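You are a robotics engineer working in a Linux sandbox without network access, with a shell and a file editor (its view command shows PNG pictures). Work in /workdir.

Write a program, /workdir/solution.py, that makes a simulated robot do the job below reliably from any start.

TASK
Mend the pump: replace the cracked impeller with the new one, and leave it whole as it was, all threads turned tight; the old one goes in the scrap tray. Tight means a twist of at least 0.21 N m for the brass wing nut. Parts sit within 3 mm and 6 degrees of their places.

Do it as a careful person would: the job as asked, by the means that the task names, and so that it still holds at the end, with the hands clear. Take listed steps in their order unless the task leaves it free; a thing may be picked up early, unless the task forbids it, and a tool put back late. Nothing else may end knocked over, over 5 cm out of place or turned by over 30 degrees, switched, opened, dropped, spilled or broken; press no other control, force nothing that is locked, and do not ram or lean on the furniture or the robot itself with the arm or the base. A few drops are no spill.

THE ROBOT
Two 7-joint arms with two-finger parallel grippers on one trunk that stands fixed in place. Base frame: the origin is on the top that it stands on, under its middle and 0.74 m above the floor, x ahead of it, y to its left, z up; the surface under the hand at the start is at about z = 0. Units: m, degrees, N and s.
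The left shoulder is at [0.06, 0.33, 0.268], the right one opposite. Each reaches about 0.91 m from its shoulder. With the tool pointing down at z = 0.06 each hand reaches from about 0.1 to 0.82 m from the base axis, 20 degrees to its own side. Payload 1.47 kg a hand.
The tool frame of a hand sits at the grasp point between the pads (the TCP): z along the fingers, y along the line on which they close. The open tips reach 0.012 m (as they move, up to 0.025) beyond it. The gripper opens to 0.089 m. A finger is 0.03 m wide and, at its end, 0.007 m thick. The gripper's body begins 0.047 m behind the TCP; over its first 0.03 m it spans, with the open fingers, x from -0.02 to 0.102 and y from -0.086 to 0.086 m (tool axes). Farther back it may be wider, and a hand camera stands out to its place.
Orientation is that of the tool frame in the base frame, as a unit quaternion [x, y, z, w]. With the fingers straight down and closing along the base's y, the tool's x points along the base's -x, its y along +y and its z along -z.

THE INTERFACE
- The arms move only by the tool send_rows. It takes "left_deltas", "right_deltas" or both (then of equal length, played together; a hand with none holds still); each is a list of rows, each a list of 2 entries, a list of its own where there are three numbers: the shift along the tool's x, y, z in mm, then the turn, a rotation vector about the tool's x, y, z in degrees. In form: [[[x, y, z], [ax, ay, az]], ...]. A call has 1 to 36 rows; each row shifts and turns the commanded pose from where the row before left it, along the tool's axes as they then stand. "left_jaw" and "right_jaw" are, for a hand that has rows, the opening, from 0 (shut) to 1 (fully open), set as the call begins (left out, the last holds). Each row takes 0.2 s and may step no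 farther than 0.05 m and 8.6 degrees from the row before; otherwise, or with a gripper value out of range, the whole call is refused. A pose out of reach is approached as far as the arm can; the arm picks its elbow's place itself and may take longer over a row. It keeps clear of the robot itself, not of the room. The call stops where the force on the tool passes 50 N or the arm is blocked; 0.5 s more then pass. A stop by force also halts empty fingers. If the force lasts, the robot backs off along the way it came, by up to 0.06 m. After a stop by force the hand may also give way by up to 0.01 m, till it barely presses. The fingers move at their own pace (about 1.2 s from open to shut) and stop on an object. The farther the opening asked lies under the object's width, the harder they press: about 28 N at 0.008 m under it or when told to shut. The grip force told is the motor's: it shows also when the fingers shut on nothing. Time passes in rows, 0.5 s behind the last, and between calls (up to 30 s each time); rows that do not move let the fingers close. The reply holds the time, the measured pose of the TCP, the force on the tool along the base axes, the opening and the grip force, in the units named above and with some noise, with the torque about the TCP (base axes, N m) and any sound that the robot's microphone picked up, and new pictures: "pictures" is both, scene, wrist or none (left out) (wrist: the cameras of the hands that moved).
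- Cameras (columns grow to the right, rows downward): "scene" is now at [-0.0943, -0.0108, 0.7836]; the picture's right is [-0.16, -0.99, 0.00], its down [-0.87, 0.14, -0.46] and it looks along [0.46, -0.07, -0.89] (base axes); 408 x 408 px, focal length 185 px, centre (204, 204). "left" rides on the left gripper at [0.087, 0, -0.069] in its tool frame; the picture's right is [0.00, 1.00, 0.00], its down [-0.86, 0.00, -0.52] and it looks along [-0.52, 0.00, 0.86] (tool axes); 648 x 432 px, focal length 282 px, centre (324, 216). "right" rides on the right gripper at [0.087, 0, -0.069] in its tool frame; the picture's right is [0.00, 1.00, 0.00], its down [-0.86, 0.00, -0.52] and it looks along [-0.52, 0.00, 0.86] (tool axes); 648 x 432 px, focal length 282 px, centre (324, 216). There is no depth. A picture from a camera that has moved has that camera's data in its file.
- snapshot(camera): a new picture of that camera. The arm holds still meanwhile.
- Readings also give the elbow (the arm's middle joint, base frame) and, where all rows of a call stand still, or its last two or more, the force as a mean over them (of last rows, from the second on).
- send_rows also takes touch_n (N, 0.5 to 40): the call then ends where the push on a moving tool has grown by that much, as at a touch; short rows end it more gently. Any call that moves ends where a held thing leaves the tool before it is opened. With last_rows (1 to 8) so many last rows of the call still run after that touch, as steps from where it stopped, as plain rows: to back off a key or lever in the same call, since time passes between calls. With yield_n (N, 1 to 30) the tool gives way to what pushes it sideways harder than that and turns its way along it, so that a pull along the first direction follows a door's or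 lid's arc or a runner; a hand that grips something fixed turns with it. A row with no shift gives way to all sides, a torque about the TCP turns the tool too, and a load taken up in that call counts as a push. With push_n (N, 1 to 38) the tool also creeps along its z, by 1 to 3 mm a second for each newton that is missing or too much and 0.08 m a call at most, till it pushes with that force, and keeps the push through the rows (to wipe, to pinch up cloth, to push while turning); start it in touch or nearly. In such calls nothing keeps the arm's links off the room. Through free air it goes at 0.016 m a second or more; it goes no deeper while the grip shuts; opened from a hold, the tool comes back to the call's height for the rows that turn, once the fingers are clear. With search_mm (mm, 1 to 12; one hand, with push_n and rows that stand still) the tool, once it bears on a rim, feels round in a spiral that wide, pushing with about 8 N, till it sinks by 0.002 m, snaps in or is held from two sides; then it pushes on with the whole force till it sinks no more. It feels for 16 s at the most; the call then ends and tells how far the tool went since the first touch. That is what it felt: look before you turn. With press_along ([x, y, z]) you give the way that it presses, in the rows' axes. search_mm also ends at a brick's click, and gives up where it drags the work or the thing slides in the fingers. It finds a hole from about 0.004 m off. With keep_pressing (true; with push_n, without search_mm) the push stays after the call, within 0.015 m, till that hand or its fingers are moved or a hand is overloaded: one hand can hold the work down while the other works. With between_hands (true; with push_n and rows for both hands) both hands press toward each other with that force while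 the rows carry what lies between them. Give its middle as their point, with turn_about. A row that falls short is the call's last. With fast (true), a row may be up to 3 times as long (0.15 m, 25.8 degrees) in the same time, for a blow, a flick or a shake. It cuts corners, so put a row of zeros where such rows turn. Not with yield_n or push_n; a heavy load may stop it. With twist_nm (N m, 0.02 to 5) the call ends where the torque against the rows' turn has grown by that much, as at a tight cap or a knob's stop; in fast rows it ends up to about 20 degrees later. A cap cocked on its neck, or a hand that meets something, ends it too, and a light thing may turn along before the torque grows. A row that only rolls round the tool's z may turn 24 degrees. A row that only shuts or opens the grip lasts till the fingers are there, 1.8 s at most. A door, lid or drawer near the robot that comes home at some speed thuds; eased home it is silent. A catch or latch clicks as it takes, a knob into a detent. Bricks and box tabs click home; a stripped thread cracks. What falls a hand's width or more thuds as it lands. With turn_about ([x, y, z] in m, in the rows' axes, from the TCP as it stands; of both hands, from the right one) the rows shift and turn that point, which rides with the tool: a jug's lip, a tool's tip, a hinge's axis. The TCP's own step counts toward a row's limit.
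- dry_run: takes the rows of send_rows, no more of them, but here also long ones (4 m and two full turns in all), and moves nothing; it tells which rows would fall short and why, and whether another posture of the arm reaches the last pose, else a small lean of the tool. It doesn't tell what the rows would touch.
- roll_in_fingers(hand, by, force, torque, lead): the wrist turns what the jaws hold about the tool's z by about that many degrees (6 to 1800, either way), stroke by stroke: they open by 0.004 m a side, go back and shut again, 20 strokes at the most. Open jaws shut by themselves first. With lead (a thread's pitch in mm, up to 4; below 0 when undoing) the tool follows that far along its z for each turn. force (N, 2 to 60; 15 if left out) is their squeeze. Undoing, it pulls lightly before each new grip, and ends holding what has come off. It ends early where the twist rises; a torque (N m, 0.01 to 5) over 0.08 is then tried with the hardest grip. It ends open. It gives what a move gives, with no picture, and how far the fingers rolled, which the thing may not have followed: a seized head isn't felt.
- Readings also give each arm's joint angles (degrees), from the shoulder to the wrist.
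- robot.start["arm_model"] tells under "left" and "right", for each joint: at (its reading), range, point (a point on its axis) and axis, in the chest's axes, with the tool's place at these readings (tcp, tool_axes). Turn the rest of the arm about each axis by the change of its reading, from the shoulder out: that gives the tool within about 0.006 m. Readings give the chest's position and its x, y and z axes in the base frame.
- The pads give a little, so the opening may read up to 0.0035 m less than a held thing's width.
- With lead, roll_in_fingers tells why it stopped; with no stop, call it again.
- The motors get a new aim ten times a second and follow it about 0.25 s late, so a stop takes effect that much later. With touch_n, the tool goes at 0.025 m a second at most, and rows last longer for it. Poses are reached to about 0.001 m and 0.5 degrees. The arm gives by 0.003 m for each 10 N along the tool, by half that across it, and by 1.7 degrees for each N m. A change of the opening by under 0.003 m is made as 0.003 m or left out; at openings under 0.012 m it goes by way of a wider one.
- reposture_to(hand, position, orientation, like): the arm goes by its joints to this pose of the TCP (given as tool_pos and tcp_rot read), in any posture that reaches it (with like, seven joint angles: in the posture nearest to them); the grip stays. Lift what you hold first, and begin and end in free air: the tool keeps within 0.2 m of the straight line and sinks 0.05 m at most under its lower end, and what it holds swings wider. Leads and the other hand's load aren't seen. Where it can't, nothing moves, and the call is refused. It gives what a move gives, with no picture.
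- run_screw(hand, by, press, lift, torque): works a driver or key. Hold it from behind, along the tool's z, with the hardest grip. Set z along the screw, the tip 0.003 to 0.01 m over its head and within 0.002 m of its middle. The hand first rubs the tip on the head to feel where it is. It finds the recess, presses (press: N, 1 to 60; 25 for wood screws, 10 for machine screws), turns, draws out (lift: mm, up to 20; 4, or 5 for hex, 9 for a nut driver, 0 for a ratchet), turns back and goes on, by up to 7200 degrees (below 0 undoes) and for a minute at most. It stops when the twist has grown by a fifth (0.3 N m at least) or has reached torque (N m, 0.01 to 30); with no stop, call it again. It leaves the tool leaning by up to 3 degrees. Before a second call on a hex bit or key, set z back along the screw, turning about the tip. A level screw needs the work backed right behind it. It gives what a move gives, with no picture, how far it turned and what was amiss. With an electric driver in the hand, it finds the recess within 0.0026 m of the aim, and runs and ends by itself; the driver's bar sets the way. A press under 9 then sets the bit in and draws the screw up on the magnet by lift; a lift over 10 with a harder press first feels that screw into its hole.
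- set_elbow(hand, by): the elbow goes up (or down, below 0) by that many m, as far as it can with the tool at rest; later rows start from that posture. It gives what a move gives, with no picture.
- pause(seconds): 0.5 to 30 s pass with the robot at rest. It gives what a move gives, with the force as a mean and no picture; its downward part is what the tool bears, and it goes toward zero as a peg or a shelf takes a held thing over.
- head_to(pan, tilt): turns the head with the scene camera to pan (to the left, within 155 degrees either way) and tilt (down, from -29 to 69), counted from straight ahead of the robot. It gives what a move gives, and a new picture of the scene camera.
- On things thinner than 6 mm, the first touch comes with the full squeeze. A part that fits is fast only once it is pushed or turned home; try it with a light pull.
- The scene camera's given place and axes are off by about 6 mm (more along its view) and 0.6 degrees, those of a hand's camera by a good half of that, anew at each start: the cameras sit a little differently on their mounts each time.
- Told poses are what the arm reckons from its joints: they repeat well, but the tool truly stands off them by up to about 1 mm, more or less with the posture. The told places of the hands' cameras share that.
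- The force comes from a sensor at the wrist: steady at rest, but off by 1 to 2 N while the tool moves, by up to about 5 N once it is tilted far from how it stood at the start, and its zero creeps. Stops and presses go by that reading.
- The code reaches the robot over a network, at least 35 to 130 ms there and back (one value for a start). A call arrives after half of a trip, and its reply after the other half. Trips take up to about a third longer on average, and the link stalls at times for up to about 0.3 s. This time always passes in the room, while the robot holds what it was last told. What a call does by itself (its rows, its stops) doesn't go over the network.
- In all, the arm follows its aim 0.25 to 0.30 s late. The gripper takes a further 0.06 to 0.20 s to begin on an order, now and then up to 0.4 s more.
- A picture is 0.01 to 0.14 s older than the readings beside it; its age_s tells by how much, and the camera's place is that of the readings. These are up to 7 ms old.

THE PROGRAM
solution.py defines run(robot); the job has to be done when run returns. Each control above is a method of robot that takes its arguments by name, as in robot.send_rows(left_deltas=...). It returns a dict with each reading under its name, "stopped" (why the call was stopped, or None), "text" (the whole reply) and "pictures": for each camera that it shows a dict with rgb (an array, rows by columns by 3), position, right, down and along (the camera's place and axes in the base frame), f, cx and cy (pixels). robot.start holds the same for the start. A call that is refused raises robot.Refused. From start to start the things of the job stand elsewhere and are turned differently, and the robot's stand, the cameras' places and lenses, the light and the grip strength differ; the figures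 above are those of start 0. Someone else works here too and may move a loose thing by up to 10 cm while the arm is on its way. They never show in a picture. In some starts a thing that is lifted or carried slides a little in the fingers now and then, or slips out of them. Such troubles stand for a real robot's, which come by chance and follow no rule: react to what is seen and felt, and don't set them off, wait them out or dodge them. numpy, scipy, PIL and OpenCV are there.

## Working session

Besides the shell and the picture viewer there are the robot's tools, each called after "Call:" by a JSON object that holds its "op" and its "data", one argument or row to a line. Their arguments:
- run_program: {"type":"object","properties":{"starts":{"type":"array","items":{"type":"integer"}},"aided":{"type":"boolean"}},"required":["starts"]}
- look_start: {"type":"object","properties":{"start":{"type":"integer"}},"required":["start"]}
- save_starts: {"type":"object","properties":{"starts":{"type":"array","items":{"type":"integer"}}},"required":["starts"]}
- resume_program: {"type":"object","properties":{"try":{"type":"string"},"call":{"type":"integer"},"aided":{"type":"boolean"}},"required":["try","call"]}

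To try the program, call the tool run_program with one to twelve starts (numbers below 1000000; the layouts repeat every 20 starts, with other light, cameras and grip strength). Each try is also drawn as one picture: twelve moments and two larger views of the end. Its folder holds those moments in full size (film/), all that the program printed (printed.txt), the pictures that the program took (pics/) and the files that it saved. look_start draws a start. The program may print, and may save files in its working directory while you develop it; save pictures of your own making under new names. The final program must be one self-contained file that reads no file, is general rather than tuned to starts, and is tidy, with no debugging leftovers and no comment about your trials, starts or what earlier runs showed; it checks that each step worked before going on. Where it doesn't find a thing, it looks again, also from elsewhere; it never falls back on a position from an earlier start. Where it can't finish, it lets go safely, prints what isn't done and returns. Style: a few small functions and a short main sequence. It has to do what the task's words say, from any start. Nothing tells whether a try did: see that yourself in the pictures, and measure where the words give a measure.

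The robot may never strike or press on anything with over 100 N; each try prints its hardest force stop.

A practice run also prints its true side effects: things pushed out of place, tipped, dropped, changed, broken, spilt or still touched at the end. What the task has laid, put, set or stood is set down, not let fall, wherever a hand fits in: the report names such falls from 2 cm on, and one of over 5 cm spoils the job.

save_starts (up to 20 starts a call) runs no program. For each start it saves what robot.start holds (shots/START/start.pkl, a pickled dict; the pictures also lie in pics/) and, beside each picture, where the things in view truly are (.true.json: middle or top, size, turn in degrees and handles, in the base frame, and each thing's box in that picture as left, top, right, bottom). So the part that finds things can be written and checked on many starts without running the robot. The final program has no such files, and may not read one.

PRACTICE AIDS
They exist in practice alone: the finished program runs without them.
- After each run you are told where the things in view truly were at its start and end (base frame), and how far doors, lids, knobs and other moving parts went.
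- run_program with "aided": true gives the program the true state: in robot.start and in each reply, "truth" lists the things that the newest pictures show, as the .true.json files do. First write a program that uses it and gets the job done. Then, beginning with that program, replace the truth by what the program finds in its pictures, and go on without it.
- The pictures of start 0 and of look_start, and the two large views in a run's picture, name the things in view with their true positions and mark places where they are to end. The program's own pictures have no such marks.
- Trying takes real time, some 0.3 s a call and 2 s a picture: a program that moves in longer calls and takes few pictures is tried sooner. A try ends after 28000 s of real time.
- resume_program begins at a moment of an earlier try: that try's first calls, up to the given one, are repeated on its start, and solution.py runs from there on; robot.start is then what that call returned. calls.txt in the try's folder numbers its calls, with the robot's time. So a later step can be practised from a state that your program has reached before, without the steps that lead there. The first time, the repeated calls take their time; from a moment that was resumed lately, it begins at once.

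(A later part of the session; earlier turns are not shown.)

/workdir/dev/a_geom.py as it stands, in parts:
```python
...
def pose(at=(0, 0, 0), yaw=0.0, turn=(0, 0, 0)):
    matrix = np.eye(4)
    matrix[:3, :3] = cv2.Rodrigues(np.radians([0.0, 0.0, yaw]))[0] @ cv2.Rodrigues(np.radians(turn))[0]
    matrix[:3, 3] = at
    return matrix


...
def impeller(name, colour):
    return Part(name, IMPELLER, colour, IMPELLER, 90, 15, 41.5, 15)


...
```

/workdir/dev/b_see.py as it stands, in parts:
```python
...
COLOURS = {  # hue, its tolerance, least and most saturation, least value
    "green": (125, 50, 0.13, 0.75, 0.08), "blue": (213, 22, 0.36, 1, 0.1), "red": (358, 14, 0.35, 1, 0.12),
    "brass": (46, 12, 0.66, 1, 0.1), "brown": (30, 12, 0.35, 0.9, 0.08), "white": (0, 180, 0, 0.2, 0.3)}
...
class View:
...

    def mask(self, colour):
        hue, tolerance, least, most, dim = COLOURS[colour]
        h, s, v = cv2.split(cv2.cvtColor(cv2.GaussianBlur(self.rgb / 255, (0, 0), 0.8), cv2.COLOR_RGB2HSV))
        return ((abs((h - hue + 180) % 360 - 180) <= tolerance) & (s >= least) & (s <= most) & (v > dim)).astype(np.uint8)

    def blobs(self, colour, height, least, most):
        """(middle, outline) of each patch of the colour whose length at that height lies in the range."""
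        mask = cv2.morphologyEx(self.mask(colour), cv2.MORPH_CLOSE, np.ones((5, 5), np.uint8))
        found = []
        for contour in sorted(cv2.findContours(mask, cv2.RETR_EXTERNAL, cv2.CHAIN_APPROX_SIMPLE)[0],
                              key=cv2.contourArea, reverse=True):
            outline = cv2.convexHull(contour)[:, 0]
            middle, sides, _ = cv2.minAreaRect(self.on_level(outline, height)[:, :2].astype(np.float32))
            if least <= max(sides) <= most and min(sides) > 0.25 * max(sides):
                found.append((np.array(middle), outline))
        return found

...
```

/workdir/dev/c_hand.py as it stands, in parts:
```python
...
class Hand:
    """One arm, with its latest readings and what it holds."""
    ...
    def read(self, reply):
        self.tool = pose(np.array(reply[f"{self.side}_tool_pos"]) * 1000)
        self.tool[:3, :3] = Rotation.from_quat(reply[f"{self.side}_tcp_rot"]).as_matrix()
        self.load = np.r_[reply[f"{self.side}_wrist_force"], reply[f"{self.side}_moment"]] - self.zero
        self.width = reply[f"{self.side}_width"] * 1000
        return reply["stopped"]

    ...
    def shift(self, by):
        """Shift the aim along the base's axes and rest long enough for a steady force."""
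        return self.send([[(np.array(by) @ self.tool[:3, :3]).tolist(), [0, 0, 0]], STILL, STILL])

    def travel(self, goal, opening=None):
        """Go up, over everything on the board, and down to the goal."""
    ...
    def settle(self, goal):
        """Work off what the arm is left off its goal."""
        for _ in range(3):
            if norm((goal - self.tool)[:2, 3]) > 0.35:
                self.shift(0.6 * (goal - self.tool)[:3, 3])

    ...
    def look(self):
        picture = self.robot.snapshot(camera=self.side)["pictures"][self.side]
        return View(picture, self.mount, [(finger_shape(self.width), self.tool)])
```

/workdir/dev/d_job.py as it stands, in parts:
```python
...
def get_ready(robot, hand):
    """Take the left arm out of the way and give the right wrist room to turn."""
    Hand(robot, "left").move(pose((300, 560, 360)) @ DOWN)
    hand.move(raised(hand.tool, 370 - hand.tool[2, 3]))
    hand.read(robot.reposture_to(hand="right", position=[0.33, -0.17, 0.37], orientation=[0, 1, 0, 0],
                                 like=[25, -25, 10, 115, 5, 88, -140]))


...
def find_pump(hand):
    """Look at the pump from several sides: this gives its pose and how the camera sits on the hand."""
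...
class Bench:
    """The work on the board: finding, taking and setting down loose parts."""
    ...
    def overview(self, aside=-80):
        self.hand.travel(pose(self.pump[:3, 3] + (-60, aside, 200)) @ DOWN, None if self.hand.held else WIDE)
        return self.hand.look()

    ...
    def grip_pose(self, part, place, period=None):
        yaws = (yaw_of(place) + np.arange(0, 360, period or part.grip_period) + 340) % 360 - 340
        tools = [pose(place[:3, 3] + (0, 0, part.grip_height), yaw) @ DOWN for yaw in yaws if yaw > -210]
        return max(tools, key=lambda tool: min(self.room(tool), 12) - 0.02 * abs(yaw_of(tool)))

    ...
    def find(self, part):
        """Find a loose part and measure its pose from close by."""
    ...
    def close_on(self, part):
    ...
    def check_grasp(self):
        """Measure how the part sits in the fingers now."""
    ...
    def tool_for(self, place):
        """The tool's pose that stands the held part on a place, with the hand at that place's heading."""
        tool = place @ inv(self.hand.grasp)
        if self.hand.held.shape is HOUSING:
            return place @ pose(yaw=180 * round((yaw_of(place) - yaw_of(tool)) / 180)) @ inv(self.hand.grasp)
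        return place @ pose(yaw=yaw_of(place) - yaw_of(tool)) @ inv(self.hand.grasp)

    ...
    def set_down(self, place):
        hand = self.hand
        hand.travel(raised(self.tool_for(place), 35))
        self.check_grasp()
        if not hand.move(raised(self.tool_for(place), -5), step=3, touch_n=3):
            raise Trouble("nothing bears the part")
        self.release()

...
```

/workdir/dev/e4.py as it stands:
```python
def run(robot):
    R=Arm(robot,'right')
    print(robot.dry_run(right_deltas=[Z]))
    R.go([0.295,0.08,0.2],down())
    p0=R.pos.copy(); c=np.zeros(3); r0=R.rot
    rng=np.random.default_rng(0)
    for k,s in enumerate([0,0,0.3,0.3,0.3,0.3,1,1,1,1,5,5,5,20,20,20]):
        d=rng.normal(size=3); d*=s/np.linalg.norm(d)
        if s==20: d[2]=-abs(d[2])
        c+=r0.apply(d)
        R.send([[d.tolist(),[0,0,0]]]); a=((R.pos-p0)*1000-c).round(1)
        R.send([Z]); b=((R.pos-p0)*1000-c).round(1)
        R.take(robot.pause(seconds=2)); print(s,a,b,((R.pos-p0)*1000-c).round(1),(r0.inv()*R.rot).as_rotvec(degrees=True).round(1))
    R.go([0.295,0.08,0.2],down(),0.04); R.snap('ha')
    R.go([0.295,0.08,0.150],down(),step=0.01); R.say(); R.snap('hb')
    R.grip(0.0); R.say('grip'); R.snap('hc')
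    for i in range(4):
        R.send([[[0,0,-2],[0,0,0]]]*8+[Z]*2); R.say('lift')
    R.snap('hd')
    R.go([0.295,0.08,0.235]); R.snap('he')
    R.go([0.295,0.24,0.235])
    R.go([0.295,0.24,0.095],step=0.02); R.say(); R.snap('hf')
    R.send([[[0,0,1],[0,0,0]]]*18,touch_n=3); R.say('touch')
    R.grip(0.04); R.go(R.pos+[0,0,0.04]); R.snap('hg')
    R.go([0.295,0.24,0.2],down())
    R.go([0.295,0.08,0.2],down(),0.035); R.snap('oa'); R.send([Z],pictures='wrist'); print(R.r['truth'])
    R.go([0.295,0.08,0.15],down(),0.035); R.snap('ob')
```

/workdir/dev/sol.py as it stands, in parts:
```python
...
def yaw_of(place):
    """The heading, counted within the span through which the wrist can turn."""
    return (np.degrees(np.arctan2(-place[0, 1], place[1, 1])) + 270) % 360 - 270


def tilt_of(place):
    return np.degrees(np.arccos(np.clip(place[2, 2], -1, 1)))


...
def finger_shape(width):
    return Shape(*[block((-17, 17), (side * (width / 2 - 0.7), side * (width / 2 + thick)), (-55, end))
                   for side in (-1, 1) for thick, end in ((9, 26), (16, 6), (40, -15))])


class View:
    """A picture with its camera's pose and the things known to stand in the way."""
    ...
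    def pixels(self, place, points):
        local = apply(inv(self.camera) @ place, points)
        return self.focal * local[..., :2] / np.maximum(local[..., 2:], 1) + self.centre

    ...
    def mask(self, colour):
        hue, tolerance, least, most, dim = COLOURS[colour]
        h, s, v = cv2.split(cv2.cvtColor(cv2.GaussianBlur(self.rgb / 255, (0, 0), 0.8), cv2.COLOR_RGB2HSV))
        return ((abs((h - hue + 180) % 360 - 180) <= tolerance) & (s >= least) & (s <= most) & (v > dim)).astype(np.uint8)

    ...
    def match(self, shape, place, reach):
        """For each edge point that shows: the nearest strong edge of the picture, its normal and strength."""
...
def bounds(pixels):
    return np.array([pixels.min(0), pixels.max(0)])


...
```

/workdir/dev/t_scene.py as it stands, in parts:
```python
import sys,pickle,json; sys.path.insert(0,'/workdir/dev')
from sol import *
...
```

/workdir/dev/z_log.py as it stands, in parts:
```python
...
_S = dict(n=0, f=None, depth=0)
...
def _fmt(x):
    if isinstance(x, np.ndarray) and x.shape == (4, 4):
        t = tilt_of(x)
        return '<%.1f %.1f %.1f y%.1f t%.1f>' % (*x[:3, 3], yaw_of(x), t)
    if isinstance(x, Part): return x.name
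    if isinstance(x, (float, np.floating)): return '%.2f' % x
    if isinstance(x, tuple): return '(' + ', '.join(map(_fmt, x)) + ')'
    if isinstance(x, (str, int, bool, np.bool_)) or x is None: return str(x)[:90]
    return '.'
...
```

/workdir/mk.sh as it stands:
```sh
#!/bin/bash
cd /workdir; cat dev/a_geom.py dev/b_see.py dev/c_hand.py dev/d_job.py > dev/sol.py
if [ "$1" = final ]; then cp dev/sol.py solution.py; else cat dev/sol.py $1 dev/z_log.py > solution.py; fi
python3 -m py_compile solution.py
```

Call:
{"op": "run_program", "data": {
  "starts": [0],
  "aided": true
}}

```text
start 0: the program ran to its end; ended at 479 s after 298 calls; force stops 0; side effects: none; picture: runs/008_start0/film.png
truly, at the start (base frame, m): new impeller middle [0.189, -0.133, 0.023], turned 38.0 degrees; pump housing middle [0.295, 0.08, 0.106], turned -90.0 degrees; brass wing nut middle [0.295, 0.127, 0.129], turned -90.0 degrees; brass wing nut middle [0.295, 0.033, 0.129], turned -90.0 degrees; scrap tray top [0.37, -0.145, 0.013], turned -90.0 degrees; scrap tray middle [0.37, -0.145, 0.02], turned -90.0 degrees; drain pump leaflet middle [0.565, 0.08, 0.133], turned -90.0 degrees; pump motor middle [0.295, 0.08, 0.071], turned -90.0 degrees; green work board middle [0.315, 0.08, 0.005], turned -90.0 degrees
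truly, at the end (base frame, m): new impeller middle [0.189, -0.133, 0.023], turned 38.0 degrees; pump housing middle [0.224, 0.188, 0.04], turned -90.0 degrees; brass wing nut middle [0.252, 0.24, 0.02], turned -16.0 degrees; brass wing nut middle [0.216, -0.052, 0.02], turned -16.0 degrees; scrap tray top [0.37, -0.145, 0.013], turned -90.0 degrees; pump motor middle [0.295, 0.08, 0.071], turned -90.0 degrees; green work board middle [0.315, 0.08, 0.005], turned -90.0 degrees; scrap tray middle [0.37, -0.145, 0.02], turned -90.0 degrees; yellow t-shirt middle [0.274, 0.614, 0.032], its own corners (two of the hem, then the upper outer ends) [[0.185, 0.606, 0.002], [0.259, 0.619, 0.001], [0.318, 0.516, 0.001], [0.215, 0.69, 0.001]], the middle of its top edge [0.361, 0.591, 0.002], 22% lying open; drain pump leaflet middle [0.565, 0.08, 0.133], turned -90.0 degrees
   try: r = fn(*a, **k)
             ~~^^^^^^^^^
  File "solution.py", line 504, in find
    raise Trouble(f"the {part.name} is not to be seen")
<run_path>.Trouble: the new impeller is not to be seen
```

```bash
cd /workdir; D=$(ls -d runs/*|tail -1); echo $D; grep -v '^      #' $D/log.txt | grep -v '> see_pump\|> overview'| cut -c1-170
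```

```text
runs/008_start0
> get_ready #0 . .
> find_pump #3 .
 > spot_cap #4 .
    LOOK v0006 new impeller [189, -133, 23] y38 t0; pump housing [295, 80, 106] y-90 t0; brass wing nut [295, 127, 129] y-90 t0; brass wing nut [295, 33, 129] y-90 t0; sc
    LOOK v0008 
    LOOK v0010 
    LOOK v0012 
    LOOK v0014 
 > calibrate #14 . . <300.6 81.5 75.0 y0.0 t0.0>
 = calibrate (<295.3 80.2 75.0 y-0.1 t0.0>, <-1.6 -5.8 3.7 y-0.2 t0.5>)
= find_pump (<295.3 80.2 75.0 y-0.1 t0.0>, <-1.6 -5.8 3.7 y-0.2 t0.5>)
> undo_nut #14 . wing nut -47.00
 > free_place #14 . wing nut
    LOOK v0016 
 = free_place <215.1 -51.7 9.0 y-0.1 t0.0>
 > see_on_pump #16 . wing nut (0, -47.00, 44.00) .
    LOOK v0018 
   = locate ['PUMP'] 1 <295.3 80.2 75.0 y-0.1 t0.0> -> (<295.7 80.3 75.0 y-0.1 t0.0>, 0.65)
  = locate ['NUT'] 12 <295.6 33.3 119.0 y-0.1 t0.0> -> (<295.6 33.2 119.0 y89.9 t0.0>, 0.75)
 = see_on_pump 0.75
 > set_down #97 . <215.1 -51.7 9.0 y-0.1 t0.0>
  > check_grasp #100 .
    LOOK v0101 brass wing nut [216, -51, 55] y-16 t0
   = locate ['NUT'] 3 <215.4 -51.1 44.3 y-0.3 t0.2> -> (<215.8 -51.4 44.2 y-15.8 t0.2>, 0.77)
  > release #102 .
> undo_nut #104 . wing nut 47.00
 > free_place #104 . wing nut
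    LOOK v0107 brass wing nut [216, -52, 20] y-16 t0
 = free_place <251.9 240.3 9.0 y-0.1 t0.0>
 > see_on_pump #107 . wing nut (0, 47.00, 44.00) .
    LOOK v0109 
   = locate ['PUMP'] 1 <295.7 80.3 75.0 y-0.1 t0.0> -> (<296.0 80.2 75.0 y-0.1 t0.0>, 0.71)
  = locate ['NUT'] 12 <296.0 127.2 119.0 y-0.1 t0.0> -> (<295.9 127.2 119.0 y-269.7 t0.0>, 0.75)
 = see_on_pump 0.75
 > set_down #193 . <251.9 240.3 9.0 y-0.1 t0.0>
  > check_grasp #196 .
    LOOK v0197 pump housing [296, 80, 106] y-90 t0; brass wing nut [252, 240, 54] y-15 t0
   = locate ['NUT'] 3 <251.9 240.1 44.6 y0.1 t0.1> -> (<251.8 240.1 44.5 y-15.2 t0.1>, 0.70)
  > release #198 .
> lift_housing #200 . housing
 > free_place #200 . housing
    LOOK v0203 brass wing nut [252, 240, 20] y-16 t0
 = free_place <224.1 188.3 9.0 y-0.1 t0.0>
 > see_on_pump #203 . housing (0, 0, 0) .
    LOOK v0205 
   = locate ['PUMP'] 1 <296.0 80.2 75.0 y-0.1 t0.0> -> (<296.2 80.2 75.0 y-0.1 t0.0>, 0.73)
  = locate ['HOUSING'] 12 <296.2 80.2 75.0 y-0.1 t0.0> -> (<296.1 80.2 75.0 y0.0 t0.0>, 0.77)
 = see_on_pump 0.77
 > close_on #205 . housing
 > set_down #212 . <224.1 188.3 9.0 y-0.1 t0.0>
  > check_grasp #215 .
    LOOK v0216 pump housing [223, 188, 75] y-90 t0; cracked impeller [296, 80, 92] y-90 t0
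   = locate ['HOUSING'] 3 <223.8 187.5 44.3 y0.0 t0.2> -> (<223.8 187.6 44.0 y0.1 t0.3>, 0.79)
  > release #217 .
> scrap_impeller #219 . cracked impeller
    LOOK v0222 pump housing [224, 188, 40] y-90 t0
 > find_tray #222 . .
 = find_tray <367.1 -143.5 13.0 y0.0 t0.0>
 > see_on_pump #222 . cracked impeller (0, 0, 3.00) .
    LOOK v0225 
   = locate ['MOTOR'] 1 <296.2 80.2 75.0 y-0.1 t0.0> -> (<296.1 80.2 75.0 y-0.1 t0.0>, 0.63)
  = locate ['IMPELLER'] 6 <296.1 80.2 78.0 y-0.1 t0.0> -> (<296.2 80.1 78.0 y-0.2 t0.0>, 0.78)
 = see_on_pump 0.78
 > close_on #225 . cracked impeller
 > check_grasp #244 .
    LOOK v0245 cracked impeller [367, -143, 167] y-89 t0
  = locate ['IMPELLER'] 3 <367.9 -143.3 152.7 y0.2 t0.3> -> (<368.2 -143.2 152.3 y0.9 t0.6>, 0.79)
 > find_tray #245 . .
 = find_tray <370.4 -144.3 13.0 y0.0 t0.0>
 > set_down #245 . <370.4 -144.3 13.0 y0.0 t0.0>
  > check_grasp #247 .
    LOOK v0248 cracked impeller [369, -144, 63] y-89 t1
   = locate ['IMPELLER'] 3 <370.0 -144.1 48.9 y1.1 t0.0> -> (<370.0 -144.4 48.8 y0.6 t0.1>, 0.81)
  > release #249 .
> fit_impeller #251 . new impeller
 > find #251 . new impeller
    LOOK v0254 cracked impeller [370, -144, 27] y-89 t0
    LOOK v0257 
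  > recognise #257 . . new impeller .
   = locate ['IMPELLER'] 6 <284.1 52.2 9.0 y0.0 t0.0> -> (<285.7 53.3 9.0 y60.4 t0.0>, 0.18)
  = recognise (<285.7 53.3 9.0 y60.4 t0.0>, 0.18)
    LOOK v0261 
  > recognise #261 . . new impeller .
   = locate ['IMPELLER'] 6 <184.1 116.9 9.0 y0.0 t0.0> -> (<183.8 118.6 9.0 y30.8 t0.0>, 0.06)
  = recognise (<183.8 118.6 9.0 y30.8 t0.0>, 0.06)
    LOOK v0265 
  > recognise #265 . . new impeller .
   = locate ['IMPELLER'] 6 <254.0 264.6 9.0 y0.0 t0.0> -> (<254.2 266.1 9.0 y24.4 t0.0>, 0.15)
  = recognise (<254.2 266.1 9.0 y24.4 t0.0>, 0.15)
    LOOK v0269 
  > recognise #269 . . new impeller .
   = locate ['IMPELLER'] 6 <395.9 -18.8 9.0 y0.0 t0.0> -> (<395.8 -19.6 9.0 y75.4 t0.0>, 0.00)
  = recognise (<395.8 -19.6 9.0 y75.4 t0.0>, 0.00)
    LOOK v0272 
    LOOK v0275 
  > recognise #275 . . new impeller .
   = locate ['IMPELLER'] 6 <266.7 187.3 9.0 y0.0 t0.0> -> (<267.3 186.4 9.0 y42.6 t0.0>, 0.18)
  = recognise (<267.3 186.4 9.0 y42.6 t0.0>, 0.18)
    LOOK v0279 
  > recognise #279 . . new impeller .
   = locate ['IMPELLER'] 6 <370.0 150.5 9.0 y0.0 t0.0> -> (<368.6 152.6 9.0 y73.1 t0.0>, 0.23)
  = recognise (<368.6 152.6 9.0 y73.1 t0.0>, 0.23)
    LOOK v0282 cracked impeller [370, -144, 27] y-89 t0
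    LOOK v0285 
  > recognise #285 . . new impeller .
   = locate ['IMPELLER'] 6 <267.2 194.0 9.0 y0.0 t0.0> -> (<266.8 192.0 9.0 y26.7 t0.0>, 0.15)
  = recognise (<266.8 192.0 9.0 y26.7 t0.0>, 0.15)
    LOOK v0289 cracked impeller [370, -144, 27] y-89 t0
  > recognise #289 . . new impeller .
   = locate ['IMPELLER'] 6 <182.1 128.0 9.0 y0.0 t0.0> -> (<183.8 128.5 9.0 y-5.2 t0.0>, 0.08)
  = recognise (<183.8 128.5 9.0 y-5.2 t0.0>, 0.08)
    LOOK v0293 
  > recognise #293 . . new impeller .
   = locate ['IMPELLER'] 6 <391.4 -15.4 9.0 y0.0 t0.0> -> (<391.4 -15.4 9.0 y0.0 t0.0>, 0.00)
  = recognise (<391.4 -15.4 9.0 y0.0 t0.0>, 0.00)
    LOOK v0297 
  > recognise #297 . . new impeller .
   = locate ['IMPELLER'] 6 <205.7 16.6 9.0 y0.0 t0.0> -> (<209.2 18.5 9.0 y77.4 t0.0>, 0.02)
  = recognise (<209.2 18.5 9.0 y77.4 t0.0>, 0.02)
  !! find Trouble('the new impeller is not to be seen')
 !! fit_impeller Trouble('the new impeller is not to be seen')
Traceback (most recent call last):
  File "solution.py", line 751, in run
    try: _run(_Robot(robot))
         ~~~~^^^^^^^^^^^^^^^
  File "solution.py", line 684, in run
    bench.fit_impeller(impeller("new impeller", "white"))
    ~~~~~~~~~~~~~~~~~~^^^^^^^^^^^^^^^^^^^^^^^^^^^^^^^^^^^
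  File "solution.py", line 722, in g
    try: r = fn(*a, **k)
             ~~^^^^^^^^^
  File "solution.py", line 633, in fit_impeller
    self.find(new)
    ~~~~~~~~~^^^^^
  File "solution.py", line 722, in g
    try: r = fn(*a, **k)
             ~~^^^^^^^^^
  File "solution.py", line 504, in find
    raise Trouble(f"the {part.name} is not to be seen")
<run_path>.Trouble: the new impeller is not to be seen
```

```bash
cd /workdir; cat > dev/off.py <<'E'
import sys,pickle,glob,json,time,os; sys.path.insert(0,'/workdir/dev')
from sol import *
from PIL import Image
np.set_printoptions(suppress=True,precision=2,linewidth=170)
def load(f):
    d=pickle.load(open(f,'rb')); p=d['pic']; p['rgb']=cv2.imdecode(p['rgb'],1)
    v=View(p,d['mount'],[(finger_shape(d['width']),d['tool'])]); v.d=d; v.file=f
    return v
def fmt(x): return '<%.1f %.1f %.1f y%.1f t%.1f>' % (*x[:3, 3], yaw_of(x), tilt_of(x))
def truth(v,name): return [t for t in v.d['truth'] or [] if name in t['name'] and 'tilt' in t]
def overlay(v,items,size=300,pad=10,text=''):
    pts=np.vstack([v.pixels(T,v.match(sh,T,2)[0]) for sh,T in items])
    c=np.clip(bounds(pts).mean(0),0,[640,425]); h=min(np.ptp(pts,axis=0).max()/2+pad,300)
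    lo=np.maximum(c-h,0).astype(int); hi=(c+h).astype(int); s=size/(2*h)
    a=cv2.resize(v.rgb[lo[1]:hi[1],lo[0]:hi[0]],None,fx=s,fy=s,interpolation=cv2.INTER_CUBIC).clip(0,255).astype(np.uint8)
    for u in ((pts-lo+0.5)*s-0.5): cv2.circle(a,tuple(int(x) for x in u.round()),1,(255,0,255),-1)
    cv2.putText(a,text,(2,12),0,0.4,(255,255,0),1)
    return a
def mont(ims,cols,out='/workdir/a.png'):
    h=max(a.shape[0] for a in ims);w=max(a.shape[1] for a in ims)
    W=np.zeros((h*((len(ims)+cols-1)//cols),w*cols,3),np.uint8)
    for i,a in enumerate(ims): W[i//cols*h:i//cols*h+a.shape[0],i%cols*w:i%cols*w+a.shape[1]]=a
    Image.fromarray(W).save(out)
def masks(v):
    a=np.zeros_like(v.rgb,dtype=np.uint8)
    for c,col in dict(green=(0,90,0),brown=(120,70,30),white=(255,255,255),blue=(0,0,255),red=(255,0,0),brass=(255,255,0)).items(): a[v.mask(c)>0]=col
    return a
E
cd /workdir; python3 -c "
import sys; sys.path.insert(0,'dev')
from off import *
v=load('runs/008_start0/v0254.pkl'); mont([v.rgb.astype(np.uint8),masks(v)],2)"; sed -n '/#20 /,/#34 /p' runs/008_start0/log.txt; sed -n '/#228 /,/#243 /p' runs/008_start0/log.txt
```

```text
      #20 t27 move <296.0 33.0 172.5 y-90.0 t0.2> F 0.2 0.1 0.0 Mz 0.0 w42.0 g0
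      #21 t29 move <295.5 33.3 148.0 y-90.0 t0.0> F 0.1 -0.1 -0.2 Mz 0.0 w42.0 g0
      #22 t30 jaws <294.9 33.5 147.8 y-90.2 t0.4> F -2.1 -0.3 0.6 Mz 0.01 w16.8 g28
      #23 t32 undo_nut <294.5 33.0 147.9 y0.3 t0.1> F -0.8 3.4 -5.8 Mz -0.03 w16.4 g28
      #24 t34 jaws <294.5 33.0 147.9 y0.3 t0.1> F 0.2 -0.2 -0.1 Mz 0.0 w41.6 g0
      #25 t36 move <296.8 33.3 150.2 y-180.6 t0.3> F 0.2 -0.1 -0.1 Mz 0.0 w41.6 g0
      #26 t38 shift <295.6 33.6 149.3 y-180.6 t0.2> F 0.1 0.0 -0.2 Mz 0.0 w41.6 g0
      #27 t39 jaws <295.7 33.2 149.3 y-180.6 t0.3> F 0.1 -2.0 0.2 Mz 0.01 w16.4 g28
      #28 t42 undo_nut <294.6 33.1 149.5 y-0.5 t0.2> F -2.3 -0.9 -6.4 Mz 0.03 w16.4 g28
      #29 t44 jaws <294.6 33.1 149.5 y-0.5 t0.2> F 0.2 0.0 -0.2 Mz 0.0 w41.6 g0
      #30 t47 move <296.7 33.2 150.4 y-180.1 t0.4> F 0.2 -0.2 -0.3 Mz 0.0 w41.6 g0
      #31 t48 shift <295.7 33.6 149.5 y-180.0 t0.3> F 0.2 0.0 0.1 Mz 0.01 w41.6 g0
      #32 t49 shift <295.7 33.5 148.5 y-180.0 t0.3> F 0.1 -0.1 0.0 Mz 0.0 w41.6 g0
      #33 t51 jaws <295.8 33.0 148.4 y-180.0 t0.3> F 0.1 -2.3 0.3 Mz 0.0 w16.4 g28
      #34 t54 undo_nut <294.5 33.1 149.1 y0.2 t0.2> F -2.4 -0.7 -5.1 Mz 0.0 w16.4 g28
      #228 t385 shift <295.8 80.6 119.7 y-0.5 t0.3> F 0.2 0.1 -0.1 Mz 0.01 w36.8 g0
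      #229 t386 shift <295.8 80.6 119.7 y-0.5 t0.3> F 0.2 0.0 -0.2 Mz 0.01 w36.8 g0
      #230 t387 shift <296.4 79.2 119.5 y-0.5 t0.3> F 0.2 0.0 0.0 Mz 0.01 w36.8 g0
      #231 t388 jaws <296.6 79.8 119.5 y-0.5 t0.4> F 0.0 0.5 0.1 Mz 0.01 w14.8 g28
      #232 t390 shift <296.6 79.8 119.5 y-0.5 t0.4> F 1.1 1.9 -5.3 Mz 0.0 w14.8 g28
      #233 t391 shift <296.4 79.5 120.0 y-0.5 t0.4> F 2.0 3.5 -10.7 Mz 0.01 w14.8 g28
      #234 t392 shift <296.4 79.3 121.7 y-0.6 t0.3> F 2.1 2.3 -12.0 Mz 0.01 w14.8 g28
      #235 t393 shift <296.3 79.2 124.4 y-0.6 t0.3> F 2.2 2.2 -11.8 Mz 0.01 w14.8 g28
      #236 t394 shift <296.6 79.9 127.8 y-0.5 t0.5> F -1.3 -2.2 -10.2 Mz 0.01 w14.8 g28
      #237 t396 shift <296.6 80.2 130.1 y-0.5 t0.4> F -0.2 -2.0 -11.6 Mz 0.02 w14.8 g27
      #238 t397 shift <296.3 80.3 133.2 y-0.5 t0.4> F 0.3 0.0 -10.9 Mz 0.02 w14.8 g28
      #239 t398 shift <296.4 80.3 136.5 y-0.5 t0.5> F -0.3 -2.5 -8.9 Mz 0.01 w14.8 g28
      #240 t399 shift <296.3 80.3 141.3 y-0.5 t0.4> F -0.6 -2.5 -4.4 Mz 0.01 w14.8 g28
      #241 t400 shift <297.0 79.8 144.7 y-0.5 t0.1> F 0.1 0.1 0.0 Mz 0.01 w14.8 g28
      #242 t402 shift <296.8 79.4 145.5 y-0.5 t0.1> F 0.3 0.1 -0.1 Mz 0.01 w14.8 g28
      #243 t403 move <296.5 79.6 193.8 y-0.5 t0.2> F 0.1 0.1 -0.3 Mz 0.01 w14.8 g28
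```

View /workdir/a.png

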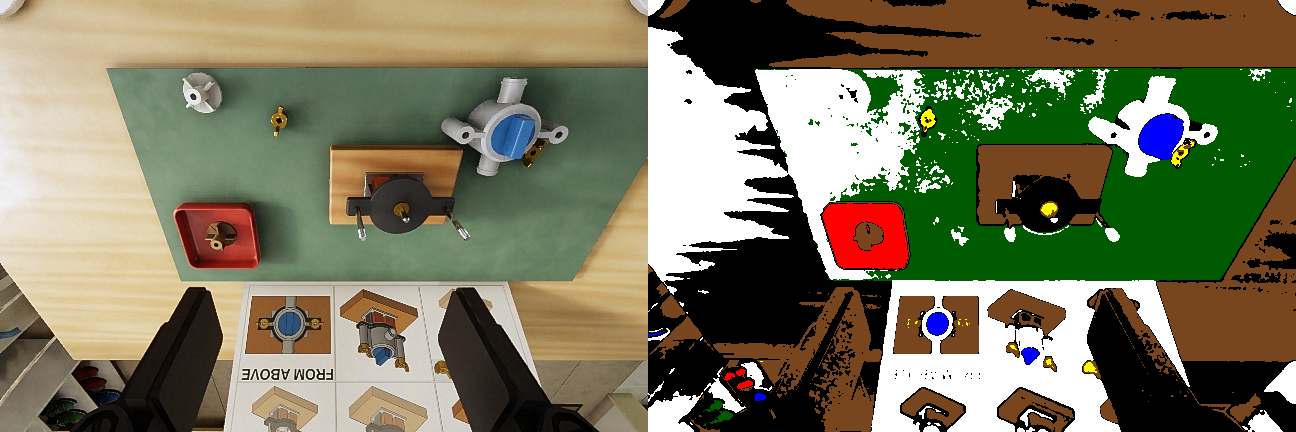

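```bash
cd /workdir; python3 - <<'E'
s=open('dev/b_see.py').read()
a=s.index('    def mask(self'); b=s.index('    def blobs')
s=s[:a]+'''    def mask(self, colour):
        hue, tolerance, least, most, dim = COLOURS[colour]
        smooth = cv2.GaussianBlur(self.rgb / 255, (0, 0), 0.8)
        h, s, v = cv2.split(cv2.cvtColor(smooth, cv2.COLOR_RGB2HSV))
        greenish = smooth @ (-1, 2, -1) > 0.065 * smooth.sum(2)
        mask = (abs((h - hue + 180) % 360 - 180) <= tolerance) & (s >= least) & (s <= most) & (v > dim)
        return (mask & ~greenish if colour == "white" else mask).astype(np.uint8)

'''+s[b:]
s=s.replace('"green": (125, 50, 0.13,','"green": (125, 50, 0.1,')
open('dev/b_see.py','w').write(s)
s=open('dev/c_hand.py').read()
s=s.replace('''range(3):
            if norm((goal - self.tool)[:2, 3]) > 0.35:
                self.shift(0.6 *''','''range(4):
            if norm((goal - self.tool)[:3, 3] * (1, 1, 0.4)) > 0.55:
                self.shift(0.6 *''')
open('dev/c_hand.py','w').write(s)
E
cat > dev/x1.py <<'E'

def run(robot):
    hand = Hand(robot, "right")
    get_ready(robot, hand)
    pump, hand.mount = find_pump(hand)
    bench = Bench(hand, pump)
    new = impeller("new impeller", "white")
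    for k in range(3):
        bench.overview()
        t = [t for t in _S['last']['truth'] if t['name'] == 'new impeller'][0]
        new.place = pose(np.array(t['centre']) * 1000)
        bench.find(new)
        try:
            bench.close_on(new)
            home = new.place
            bench.check_grasp()
            for p in (pose(home[:3, 3] + (0, 0, 60)), pose(pump[:3, 3] + (0, -100, 80)), pose(pump[:3, 3] + (0, 0, 80))):
                hand.travel(bench.tool_for(p)); hand.look()
            bench.set_down(pose(home[:3, 3], yaw_of(bench.grip_pose(new, home))))
        except Trouble as e:
            print(k, e); hand.held = None; hand.look()
E
./mk.sh dev/x1.py
```

```text
(no output)
```

Call:
{"op": "run_program", "data": {
  "starts": [1,2,4,8,16,19],
  "aided": true
}}

```text
start 1: the program ran to its end; ended at 127 s after 94 calls; force stops 0; side effects: none; picture: runs/009_start1/film.png
truly, at the start (base frame, m): new impeller middle [0.27, -0.192, 0.023], turned 105.0 degrees; pump housing middle [0.345, 0.08, 0.106], turned -90.0 degrees; brass wing nut middle [0.345, 0.127, 0.129], turned -90.0 degrees; brass wing nut middle [0.345, 0.033, 0.129], turned -90.0 degrees; scrap tray top [0.393, -0.114, 0.013], turned 171.0 degrees; pump motor middle [0.345, 0.08, 0.071], turned -90.0 degrees; scrap tray middle [0.393, -0.114, 0.02], turned 171.0 degrees; green work board middle [0.365, 0.08, 0.005], turned -90.0 degrees; drain pump leaflet middle [0.627, 0.101, 0.133], turned -90.0 degrees
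truly, at the end (base frame, m): new impeller middle [0.268, -0.192, 0.023], turned 103.0 degrees; pump housing middle [0.345, 0.08, 0.106], turned -90.0 degrees; brass wing nut middle [0.345, 0.127, 0.129], turned -90.0 degrees; brass wing nut middle [0.345, 0.033, 0.129], turned -90.0 degrees; scrap tray top [0.393, -0.114, 0.013], turned 171.0 degrees; scrap tray middle [0.393, -0.114, 0.02], turned 171.0 degrees; pump motor middle [0.345, 0.08, 0.071], turned -90.0 degrees; green work board middle [0.365, 0.08, 0.005], turned -90.0 degrees; yellow t-shirt middle [0.324, 0.614, 0.032], its own corners (two of the hem, then the upper outer ends) [[0.235, 0.606, 0.002], [0.309, 0.619, 0.001], [0.368, 0.516, 0.001], [0.265, 0.69, 0.001]], the middle of its top edge [0.411, 0.591, 0.002], 22% lying open

start 2: the program ran to its end; ended at 96 s after 79 calls; force stops 0; side effects: none; picture: runs/009_start2/film.png
truly, at the start (base frame, m): new impeller middle [0.261, 0.09, 0.023], turned 4.0 degrees; pump housing middle [0.345, 0.03, 0.106], turned -90.0 degrees; brass wing nut middle [0.345, 0.077, 0.129], turned -90.0 degrees; brass wing nut middle [0.345, -0.017, 0.129], turned -90.0 degrees; scrap tray top [0.335, -0.256, 0.013], turned -167.0 degrees; pump motor middle [0.345, 0.03, 0.071], turned -90.0 degrees; green work board middle [0.365, 0.03, 0.005], turned -90.0 degrees; drain pump leaflet middle [0.621, 0.023, 0.133], turned -91.0 degrees; scrap tray middle [0.335, -0.256, 0.02], turned -167.0 degrees
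truly, at the end (base frame, m): new impeller middle [0.275, 0.157, 0.023], turned 11.0 degrees; pump housing middle [0.345, 0.03, 0.106], turned -90.0 degrees; brass wing nut middle [0.345, 0.077, 0.129], turned -90.0 degrees; brass wing nut middle [0.345, -0.017, 0.129], turned -90.0 degrees; scrap tray top [0.335, -0.256, 0.013], turned -167.0 degrees; pump motor middle [0.345, 0.03, 0.071], turned -90.0 degrees; green work board middle [0.365, 0.03, 0.005], turned -90.0 degrees; yellow t-shirt middle [0.324, 0.564, 0.032], its own corners (two of the hem, then the upper outer ends) [[0.235, 0.556, 0.002], [0.309, 0.569, 0.001], [0.368, 0.466, 0.001], [0.265, 0.64, 0.001]], the middle of its top edge [0.411, 0.541, 0.002], 22% lying open; drain pump leaflet middle [0.621, 0.023, 0.133], turned -91.0 degrees; scrap tray middle [0.335, -0.256, 0.02], turned -167.0 degrees
1 the fingers missed the new impeller

start 4: the program ran to its end; ended at 14 s after 13 calls; force stops 0; side effects: none; picture: runs/009_start4/film.png
truly, at the start (base frame, m): new impeller middle [0.244, -0.108, 0.023], turned 168.0 degrees; pump housing middle [0.295, 0.13, 0.106], turned -90.0 degrees; brass wing nut middle [0.295, 0.177, 0.129], turned -90.0 degrees; brass wing nut middle [0.295, 0.083, 0.129], turned -90.0 degrees; scrap tray top [0.361, -0.045, 0.013], turned 122.0 degrees; scrap tray middle [0.361, -0.045, 0.02], turned 122.0 degrees; drain pump leaflet middle [0.57, 0.183, 0.133], turned -90.0 degrees; pump motor middle [0.295, 0.13, 0.071], turned -90.0 degrees; green work board middle [0.315, 0.13, 0.005], turned -90.0 degrees; yellow t-shirt middle [0.274, 0.664, 0.032], its own corners (two of the hem, then the upper outer ends) [[0.185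, 0.656, 0.002], [0.259, 0.669, 0.001], [0.318, 0.566, 0.001], [0.215, 0.74, 0.001]], the middle of its top edge [0.361, 0.641, 0.002], 22% lying open
truly, at the end (base frame, m): new impeller middle [0.244, -0.108, 0.023], turned 168.0 degrees; pump housing middle [0.295, 0.13, 0.106], turned -90.0 degrees; brass wing nut middle [0.295, 0.177, 0.129], turned -90.0 degrees; brass wing nut middle [0.295, 0.083, 0.129], turned -90.0 degrees; scrap tray top [0.361, -0.045, 0.013], turned 122.0 degrees; pump motor middle [0.295, 0.13, 0.071], turned -90.0 degrees; green work board middle [0.315, 0.13, 0.005], turned -90.0 degrees; scrap tray middle [0.361, -0.045, 0.02], turned 122.0 degrees; drain pump leaflet middle [0.57, 0.183, 0.133], turned -90.0 degrees; yellow t-shirt middle [0.274, 0.664, 0.032], its own corners (two of the hem, then the upper outer ends) [[0.185, 0.656, 0.002], [0.259, 0.669, 0.001], [0.318, 0.566, 0.001], [0.215, 0.74, 0.001]], the middle of its top edge [0.361, 0.641, 0.002], 22% lying open
  try: r = fn(*a, **k)
             ~~^^^^^^^^^
  File "solution.py", line 403, in find_pump
    raise Trouble("the pump's cap is not to be seen")
<run_path>.Trouble: the pump's cap is not to be seen

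start 8: the program ran to its end; ended at 126 s after 96 calls; force stops 0; side effects: none; picture: runs/009_start8/film.png
truly, at the start (base frame, m): new impeller middle [0.179, -0.023, 0.023], turned -26.0 degrees; pump housing middle [0.295, 0.18, 0.106], turned -90.0 degrees; scrap tray top [0.34, -0.043, 0.013], turned -106.0 degrees; drain pump leaflet middle [0.571, 0.161, 0.133], turned -91.0 degrees; scrap tray middle [0.34, -0.043, 0.02], turned -106.0 degrees; pump motor middle [0.295, 0.18, 0.071], turned -90.0 degrees; green work board middle [0.315, 0.18, 0.005], turned -90.0 degrees
truly, at the end (base frame, m): new impeller middle [0.178, -0.022, 0.023], turned -27.0 degrees; pump housing middle [0.295, 0.18, 0.106], turned -90.0 degrees; scrap tray top [0.34, -0.043, 0.013], turned -106.0 degrees; scrap tray middle [0.34, -0.043, 0.02], turned -106.0 degrees; pump motor middle [0.295, 0.18, 0.071], turned -90.0 degrees; green work board middle [0.315, 0.18, 0.005], turned -90.0 degrees; yellow t-shirt middle [0.274, 0.714, 0.032], its own corners (two of the hem, then the upper outer ends) [[0.185, 0.706, 0.002], [0.259, 0.719, 0.001], [0.318, 0.616, 0.001], [0.215, 0.79, 0.001]], the middle of its top edge [0.361, 0.691, 0.002], 22% lying open; drain pump leaflet middle [0.571, 0.161, 0.133], turned -91.0 degrees

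start 16: the program ran to its end; ended at 129 s after 96 calls; force stops 0; side effects: none; picture: runs/009_start16/film.png
truly, at the start (base frame, m): new impeller middle [0.32, -0.297, 0.023], turned -136.0 degrees; pump housing middle [0.345, -0.02, 0.106], turned -90.0 degrees; brass wing nut middle [0.345, 0.027, 0.129], turned -90.0 degrees; brass wing nut middle [0.345, -0.067, 0.129], turned -90.0 degrees; scrap tray top [0.42, -0.245, 0.013], turned -90.0 degrees; drain pump leaflet middle [0.615, -0.02, 0.133], turned -90.0 degrees; scrap tray middle [0.42, -0.245, 0.02], turned -90.0 degrees; pump motor middle [0.345, -0.02, 0.071], turned -90.0 degrees; green work board middle [0.365, -0.02, 0.005], turned -90.0 degrees
truly, at the end (base frame, m): new impeller middle [0.319, -0.297, 0.023], turned -137.0 degrees; pump housing middle [0.345, -0.02, 0.106], turned -90.0 degrees; brass wing nut middle [0.345, 0.027, 0.129], turned -90.0 degrees; brass wing nut middle [0.345, -0.067, 0.129], turned -90.0 degrees; scrap tray top [0.42, -0.245, 0.013], turned -90.0 degrees; scrap tray middle [0.42, -0.245, 0.02], turned -90.0 degrees; pump motor middle [0.345, -0.02, 0.071], turned -90.0 degrees; green work board middle [0.365, -0.02, 0.005], turned -90.0 degrees; yellow t-shirt middle [0.324, 0.514, 0.032], its own corners (two of the hem, then the upper outer ends) [[0.235, 0.506, 0.002], [0.309, 0.519, 0.001], [0.368, 0.416, 0.001], [0.265, 0.59, 0.001]], the middle of its top edge [0.411, 0.491, 0.002], 22% lying open; drain pump leaflet middle [0.615, -0.02, 0.133], turned -90.0 degrees

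start 19: the program ran to its end; ended at 132 s after 102 calls; force stops 0; side effects: none; picture: runs/009_start19/film.png
truly, at the start (base frame, m): new impeller middle [0.173, -0.213, 0.023], turned -21.0 degrees; pump housing middle [0.295, -0.02, 0.106], turned -90.0 degrees; brass wing nut middle [0.295, 0.027, 0.129], turned -90.0 degrees; brass wing nut middle [0.295, -0.067, 0.129], turned -90.0 degrees; scrap tray top [0.275, -0.261, 0.013], turned 2.0 degrees; drain pump leaflet middle [0.565, -0.02, 0.133], turned -90.0 degrees; pump motor middle [0.295, -0.02, 0.071], turned -90.0 degrees; green work board middle [0.315, -0.02, 0.005], turned -90.0 degrees; scrap tray middle [0.275, -0.261, 0.02], turned 2.0 degrees
truly, at the end (base frame, m): new impeller middle [0.178, -0.206, 0.023], turned -21.0 degrees; pump housing middle [0.295, -0.02, 0.106], turned -90.0 degrees; brass wing nut middle [0.295, 0.027, 0.129], turned -90.0 degrees; brass wing nut middle [0.295, -0.067, 0.129], turned -90.0 degrees; scrap tray top [0.275, -0.261, 0.013], turned 2.0 degrees; scrap tray middle [0.275, -0.261, 0.02], turned 2.0 degrees; pump motor middle [0.295, -0.02, 0.071], turned -90.0 degrees; green work board middle [0.315, -0.02, 0.005], turned -90.0 degrees; yellow t-shirt middle [0.274, 0.514, 0.032], its own corners (two of the hem, then the upper outer ends) [[0.185, 0.506, 0.002], [0.259, 0.519, 0.001], [0.318, 0.416, 0.001], [0.215, 0.59, 0.001]], the middle of its top edge [0.361, 0.491, 0.002], 22% lying open; drain pump leaflet middle [0.565, -0.02, 0.133], turned -90.0 degrees
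0 nothing bears the part
```

```bash
cd /workdir; for D in $(ls -d runs/*|tail -6); do echo $D; grep  '= calibrate\|!!\|sound\|left the' $D/log.txt | cut -c1-210 | head -5; done
```

```text
runs/009_start1
 = calibrate (<345.0 79.8 75.0 y-0.1 t0.0>, <-1.4 2.8 -0.9 y0.0 t0.5>)
runs/009_start16
 = calibrate (<344.8 -20.4 75.0 y-0.5 t0.0>, <2.0 1.1 0.6 y0.1 t0.1>)
runs/009_start19
 = calibrate (<294.8 -19.8 75.0 y-0.0 t0.0>, <-1.3 -0.3 2.4 y0.1 t0.4>)
 !! set_down Trouble('nothing bears the part')
runs/009_start2
 = calibrate (<344.7 29.8 75.0 y0.3 t0.0>, <-2.0 -0.6 2.4 y-0.7 t0.2>)
 !! close_on Trouble('the fingers missed the new impeller')
runs/009_start4
 !! find_pump Trouble("the pump's cap is not to be seen")
runs/009_start8
 = calibrate (<294.3 180.1 75.0 y-1.1 t0.0>, <1.1 0.7 1.1 y0.4 t0.6>)
```

```bash
cd /workdir; sed -n '/> close_on/,/!! set_down/p' runs/009_start19/log.txt | head -32 | cut -c1-150 | grep -v '> check'; echo; grep -B14 -A3 '!! close_on' runs/009_start2/log.txt | cut -c1-150; python3 -c "
import sys; sys.path.insert(0,'dev')
from off import *
v=load(sorted(glob.glob('runs/009_start4/v*.pkl'))[-1]); print(v.blobs('blue',127,10,200)[0][0]); mont([x[100:400,150:500] for x in (v.rgb.astype(np.uint8),masks(v))],2)"
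```

```text
> close_on #21 . new impeller
      #22 t33 move <174.0 -212.9 75.3 y-6.8 t0.2> F 0.1 0.2 0.1 Mz 0.0 w36.4 g0
      #23 t35 move <174.7 -212.0 60.7 y-6.8 t0.1> F 0.2 0.3 0.1 Mz 0.0 w36.4 g0 right hand out of reach, approached as far as the arm can: row 4 (row 
      #24 t36 shift <175.2 -211.0 55.5 y-6.8 t0.8> F 0.1 0.3 0.1 Mz 0.01 w36.4 g0
      #25 t37 shift <175.2 -210.9 55.5 y-6.8 t0.8> F 0.2 0.3 0.0 Mz 0.0 w36.4 g0 right hand out of reach, approached as far as the arm can: row 1 (row
      #26 t39 shift <174.9 -211.7 53.3 y-6.8 t0.8> F 0.1 0.3 0.2 Mz 0.0 w36.4 g0
      #27 t40 shift <175.1 -211.6 51.9 y-6.8 t0.8> F 0.2 0.4 -0.1 Mz 0.0 w36.4 g0
      #28 t42 jaws <175.2 -211.6 51.1 y-6.8 t0.8> F 0.3 0.3 0.0 Mz -0.01 w14.4 g28
    LOOK v0029 new impeller [173, -211, 23] y-21 t0
 = locate ['IMPELLER'] 3 <173.6 -212.8 9.0 y68.3 t0.0> -> (<173.6 -211.5 9.3 y74.9 t0.3>, 0.62)
      #30 t43 move <172.6 -213.1 193.9 y-6.8 t0.8> F 0.0 0.4 -0.3 Mz 0.0 w14.4 g28
      #31 t45 move <175.3 -212.7 193.6 y0.1 t0.5> F 0.2 0.4 -0.1 Mz 0.0 w14.4 g28
      #32 t46 move <174.2 -212.6 110.7 y0.2 t0.4> F 0.3 0.4 0.0 Mz 0.0 w14.4 g28
    LOOK v0033 new impeller [173, -212, 83] y-15 t0
      #34 t48 move <174.9 -212.3 194.8 y0.2 t0.5> F 0.3 0.3 -0.1 Mz 0.0 w14.4 g28
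      #35 t50 move <297.8 -119.8 196.2 y-0.3 t0.7> F 0.1 0.3 -0.2 Mz 0.0 w14.4 g28
    LOOK v0036 new impeller [296, -120, 168] y-15 t0
      #37 t51 move <295.5 -20.0 196.8 y0.2 t0.5> F 0.0 0.4 0.0 Mz 0.0 w14.4 g28
    LOOK v0038 new impeller [294, -20, 170] y-15 t0
> set_down #38 . <173.6 -212.8 9.0 y-6.7 t0.0>
      #39 t54 move <174.9 -212.7 194.9 y-7.0 t0.7> F 0.1 0.3 -0.2 Mz -0.01 w14.4 g28
      #40 t56 move <174.2 -212.7 85.9 y-6.5 t0.7> F 0.2 0.4 -0.1 Mz 0.01 w14.4 g28
    LOOK v0041 new impeller [172, -212, 60] y-21 t0
  = locate ['IMPELLER'] 3 <172.6 -212.7 44.1 y75.1 t0.1> -> (<173.6 -212.6 44.5 y68.0 t0.8>, 0.64)
      #42 t59 move <176.5 -211.1 51.7 y-6.5 t0.8> F 0.2 0.5 -0.1 Mz 0.0 w14.4 g28 right hand out of reach, approached as far as the arm can: row 13 (r
 !! set_down Trouble('nothing bears the part')
> close_on #51 . new impeller
      #52 t70 move <178.0 -207.1 75.4 y-7.0 t0.3> F 0.2 0.5 0.0 Mz 0.0 w37.2 g0
      #53 t71 move <177.9 -205.8 50.3 y-7.0 t0.2> F 0.2 0.3 0.0 Mz 0.01 w37.2 g0
      #54 t72 shift <177.7 -205.9 50.2 y-7.0 t0.2> F 0.0 0.4 0.0 Mz 0.0 w37.2 g0

> find #43 . new impeller
 > overview #43 . -80
      #44 t53 move <284.4 -50.5 274.9 y-0.1 t0.1> F 0.1 0.0 0.0 Mz 0.0 w88.4 g0
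    LOOK v0045 
      #46 t55 move <258.0 85.9 176.4 y-0.1 t0.2> F 0.2 0.0 0.2 Mz 0.0 w88.4 g0
      #47 t57 move <257.6 85.4 90.5 y0.3 t0.5> F 0.2 0.0 0.1 Mz -0.01 w88.4 g0
    LOOK v0048 
 > recognise #48 . . new impeller .
  = locate ['IMPELLER'] 6 <262.6 90.0 9.0 y0.0 t0.0> -> (<261.4 90.2 9.0 y3.7 t0.0>, 0.64)
 = recognise (<261.4 90.2 9.0 y3.7 t0.0>, 0.64)
> close_on #48 . new impeller
      #49 t59 move <261.2 90.8 76.1 y-11.1 t0.2> F 0.2 -0.1 0.1 Mz 0.0 w36.7 g0
      #50 t61 move <261.3 90.3 50.0 y-11.1 t0.3> F 0.1 -0.1 0.1 Mz 0.0 w36.7 g0
      #51 t62 jaws <261.4 90.3 49.9 y-11.2 t0.4> F 0.2 -0.1 0.2 Mz 0.0 w0.0 g23
 !! close_on Trouble('the fingers missed the new impeller')
    LOOK v0052 new impeller [275, 157, 23] y11 t0
> overview #52 .
      #53 t64 move <260.4 89.1 177.2 y-11.1 t0.4> F 0.2 -0.1 0.0 Mz 0.0 w0.0 g23Traceback (most recent call last):
  File "<string>", line 4, in <module>
    v=load(sorted(glob.glob('runs/009_start4/v*.pkl'))[-1]); print(v.blobs('blue',127,10,200)[0][0]); mont([x[100:400,150:500] for x in (v.rgb.astype(np.uint8),masks(v))],2)
                                                                   ~~~~~~~~~~~~~~~~~~~~~~~~~~^^^
IndexError: list index out of range
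```

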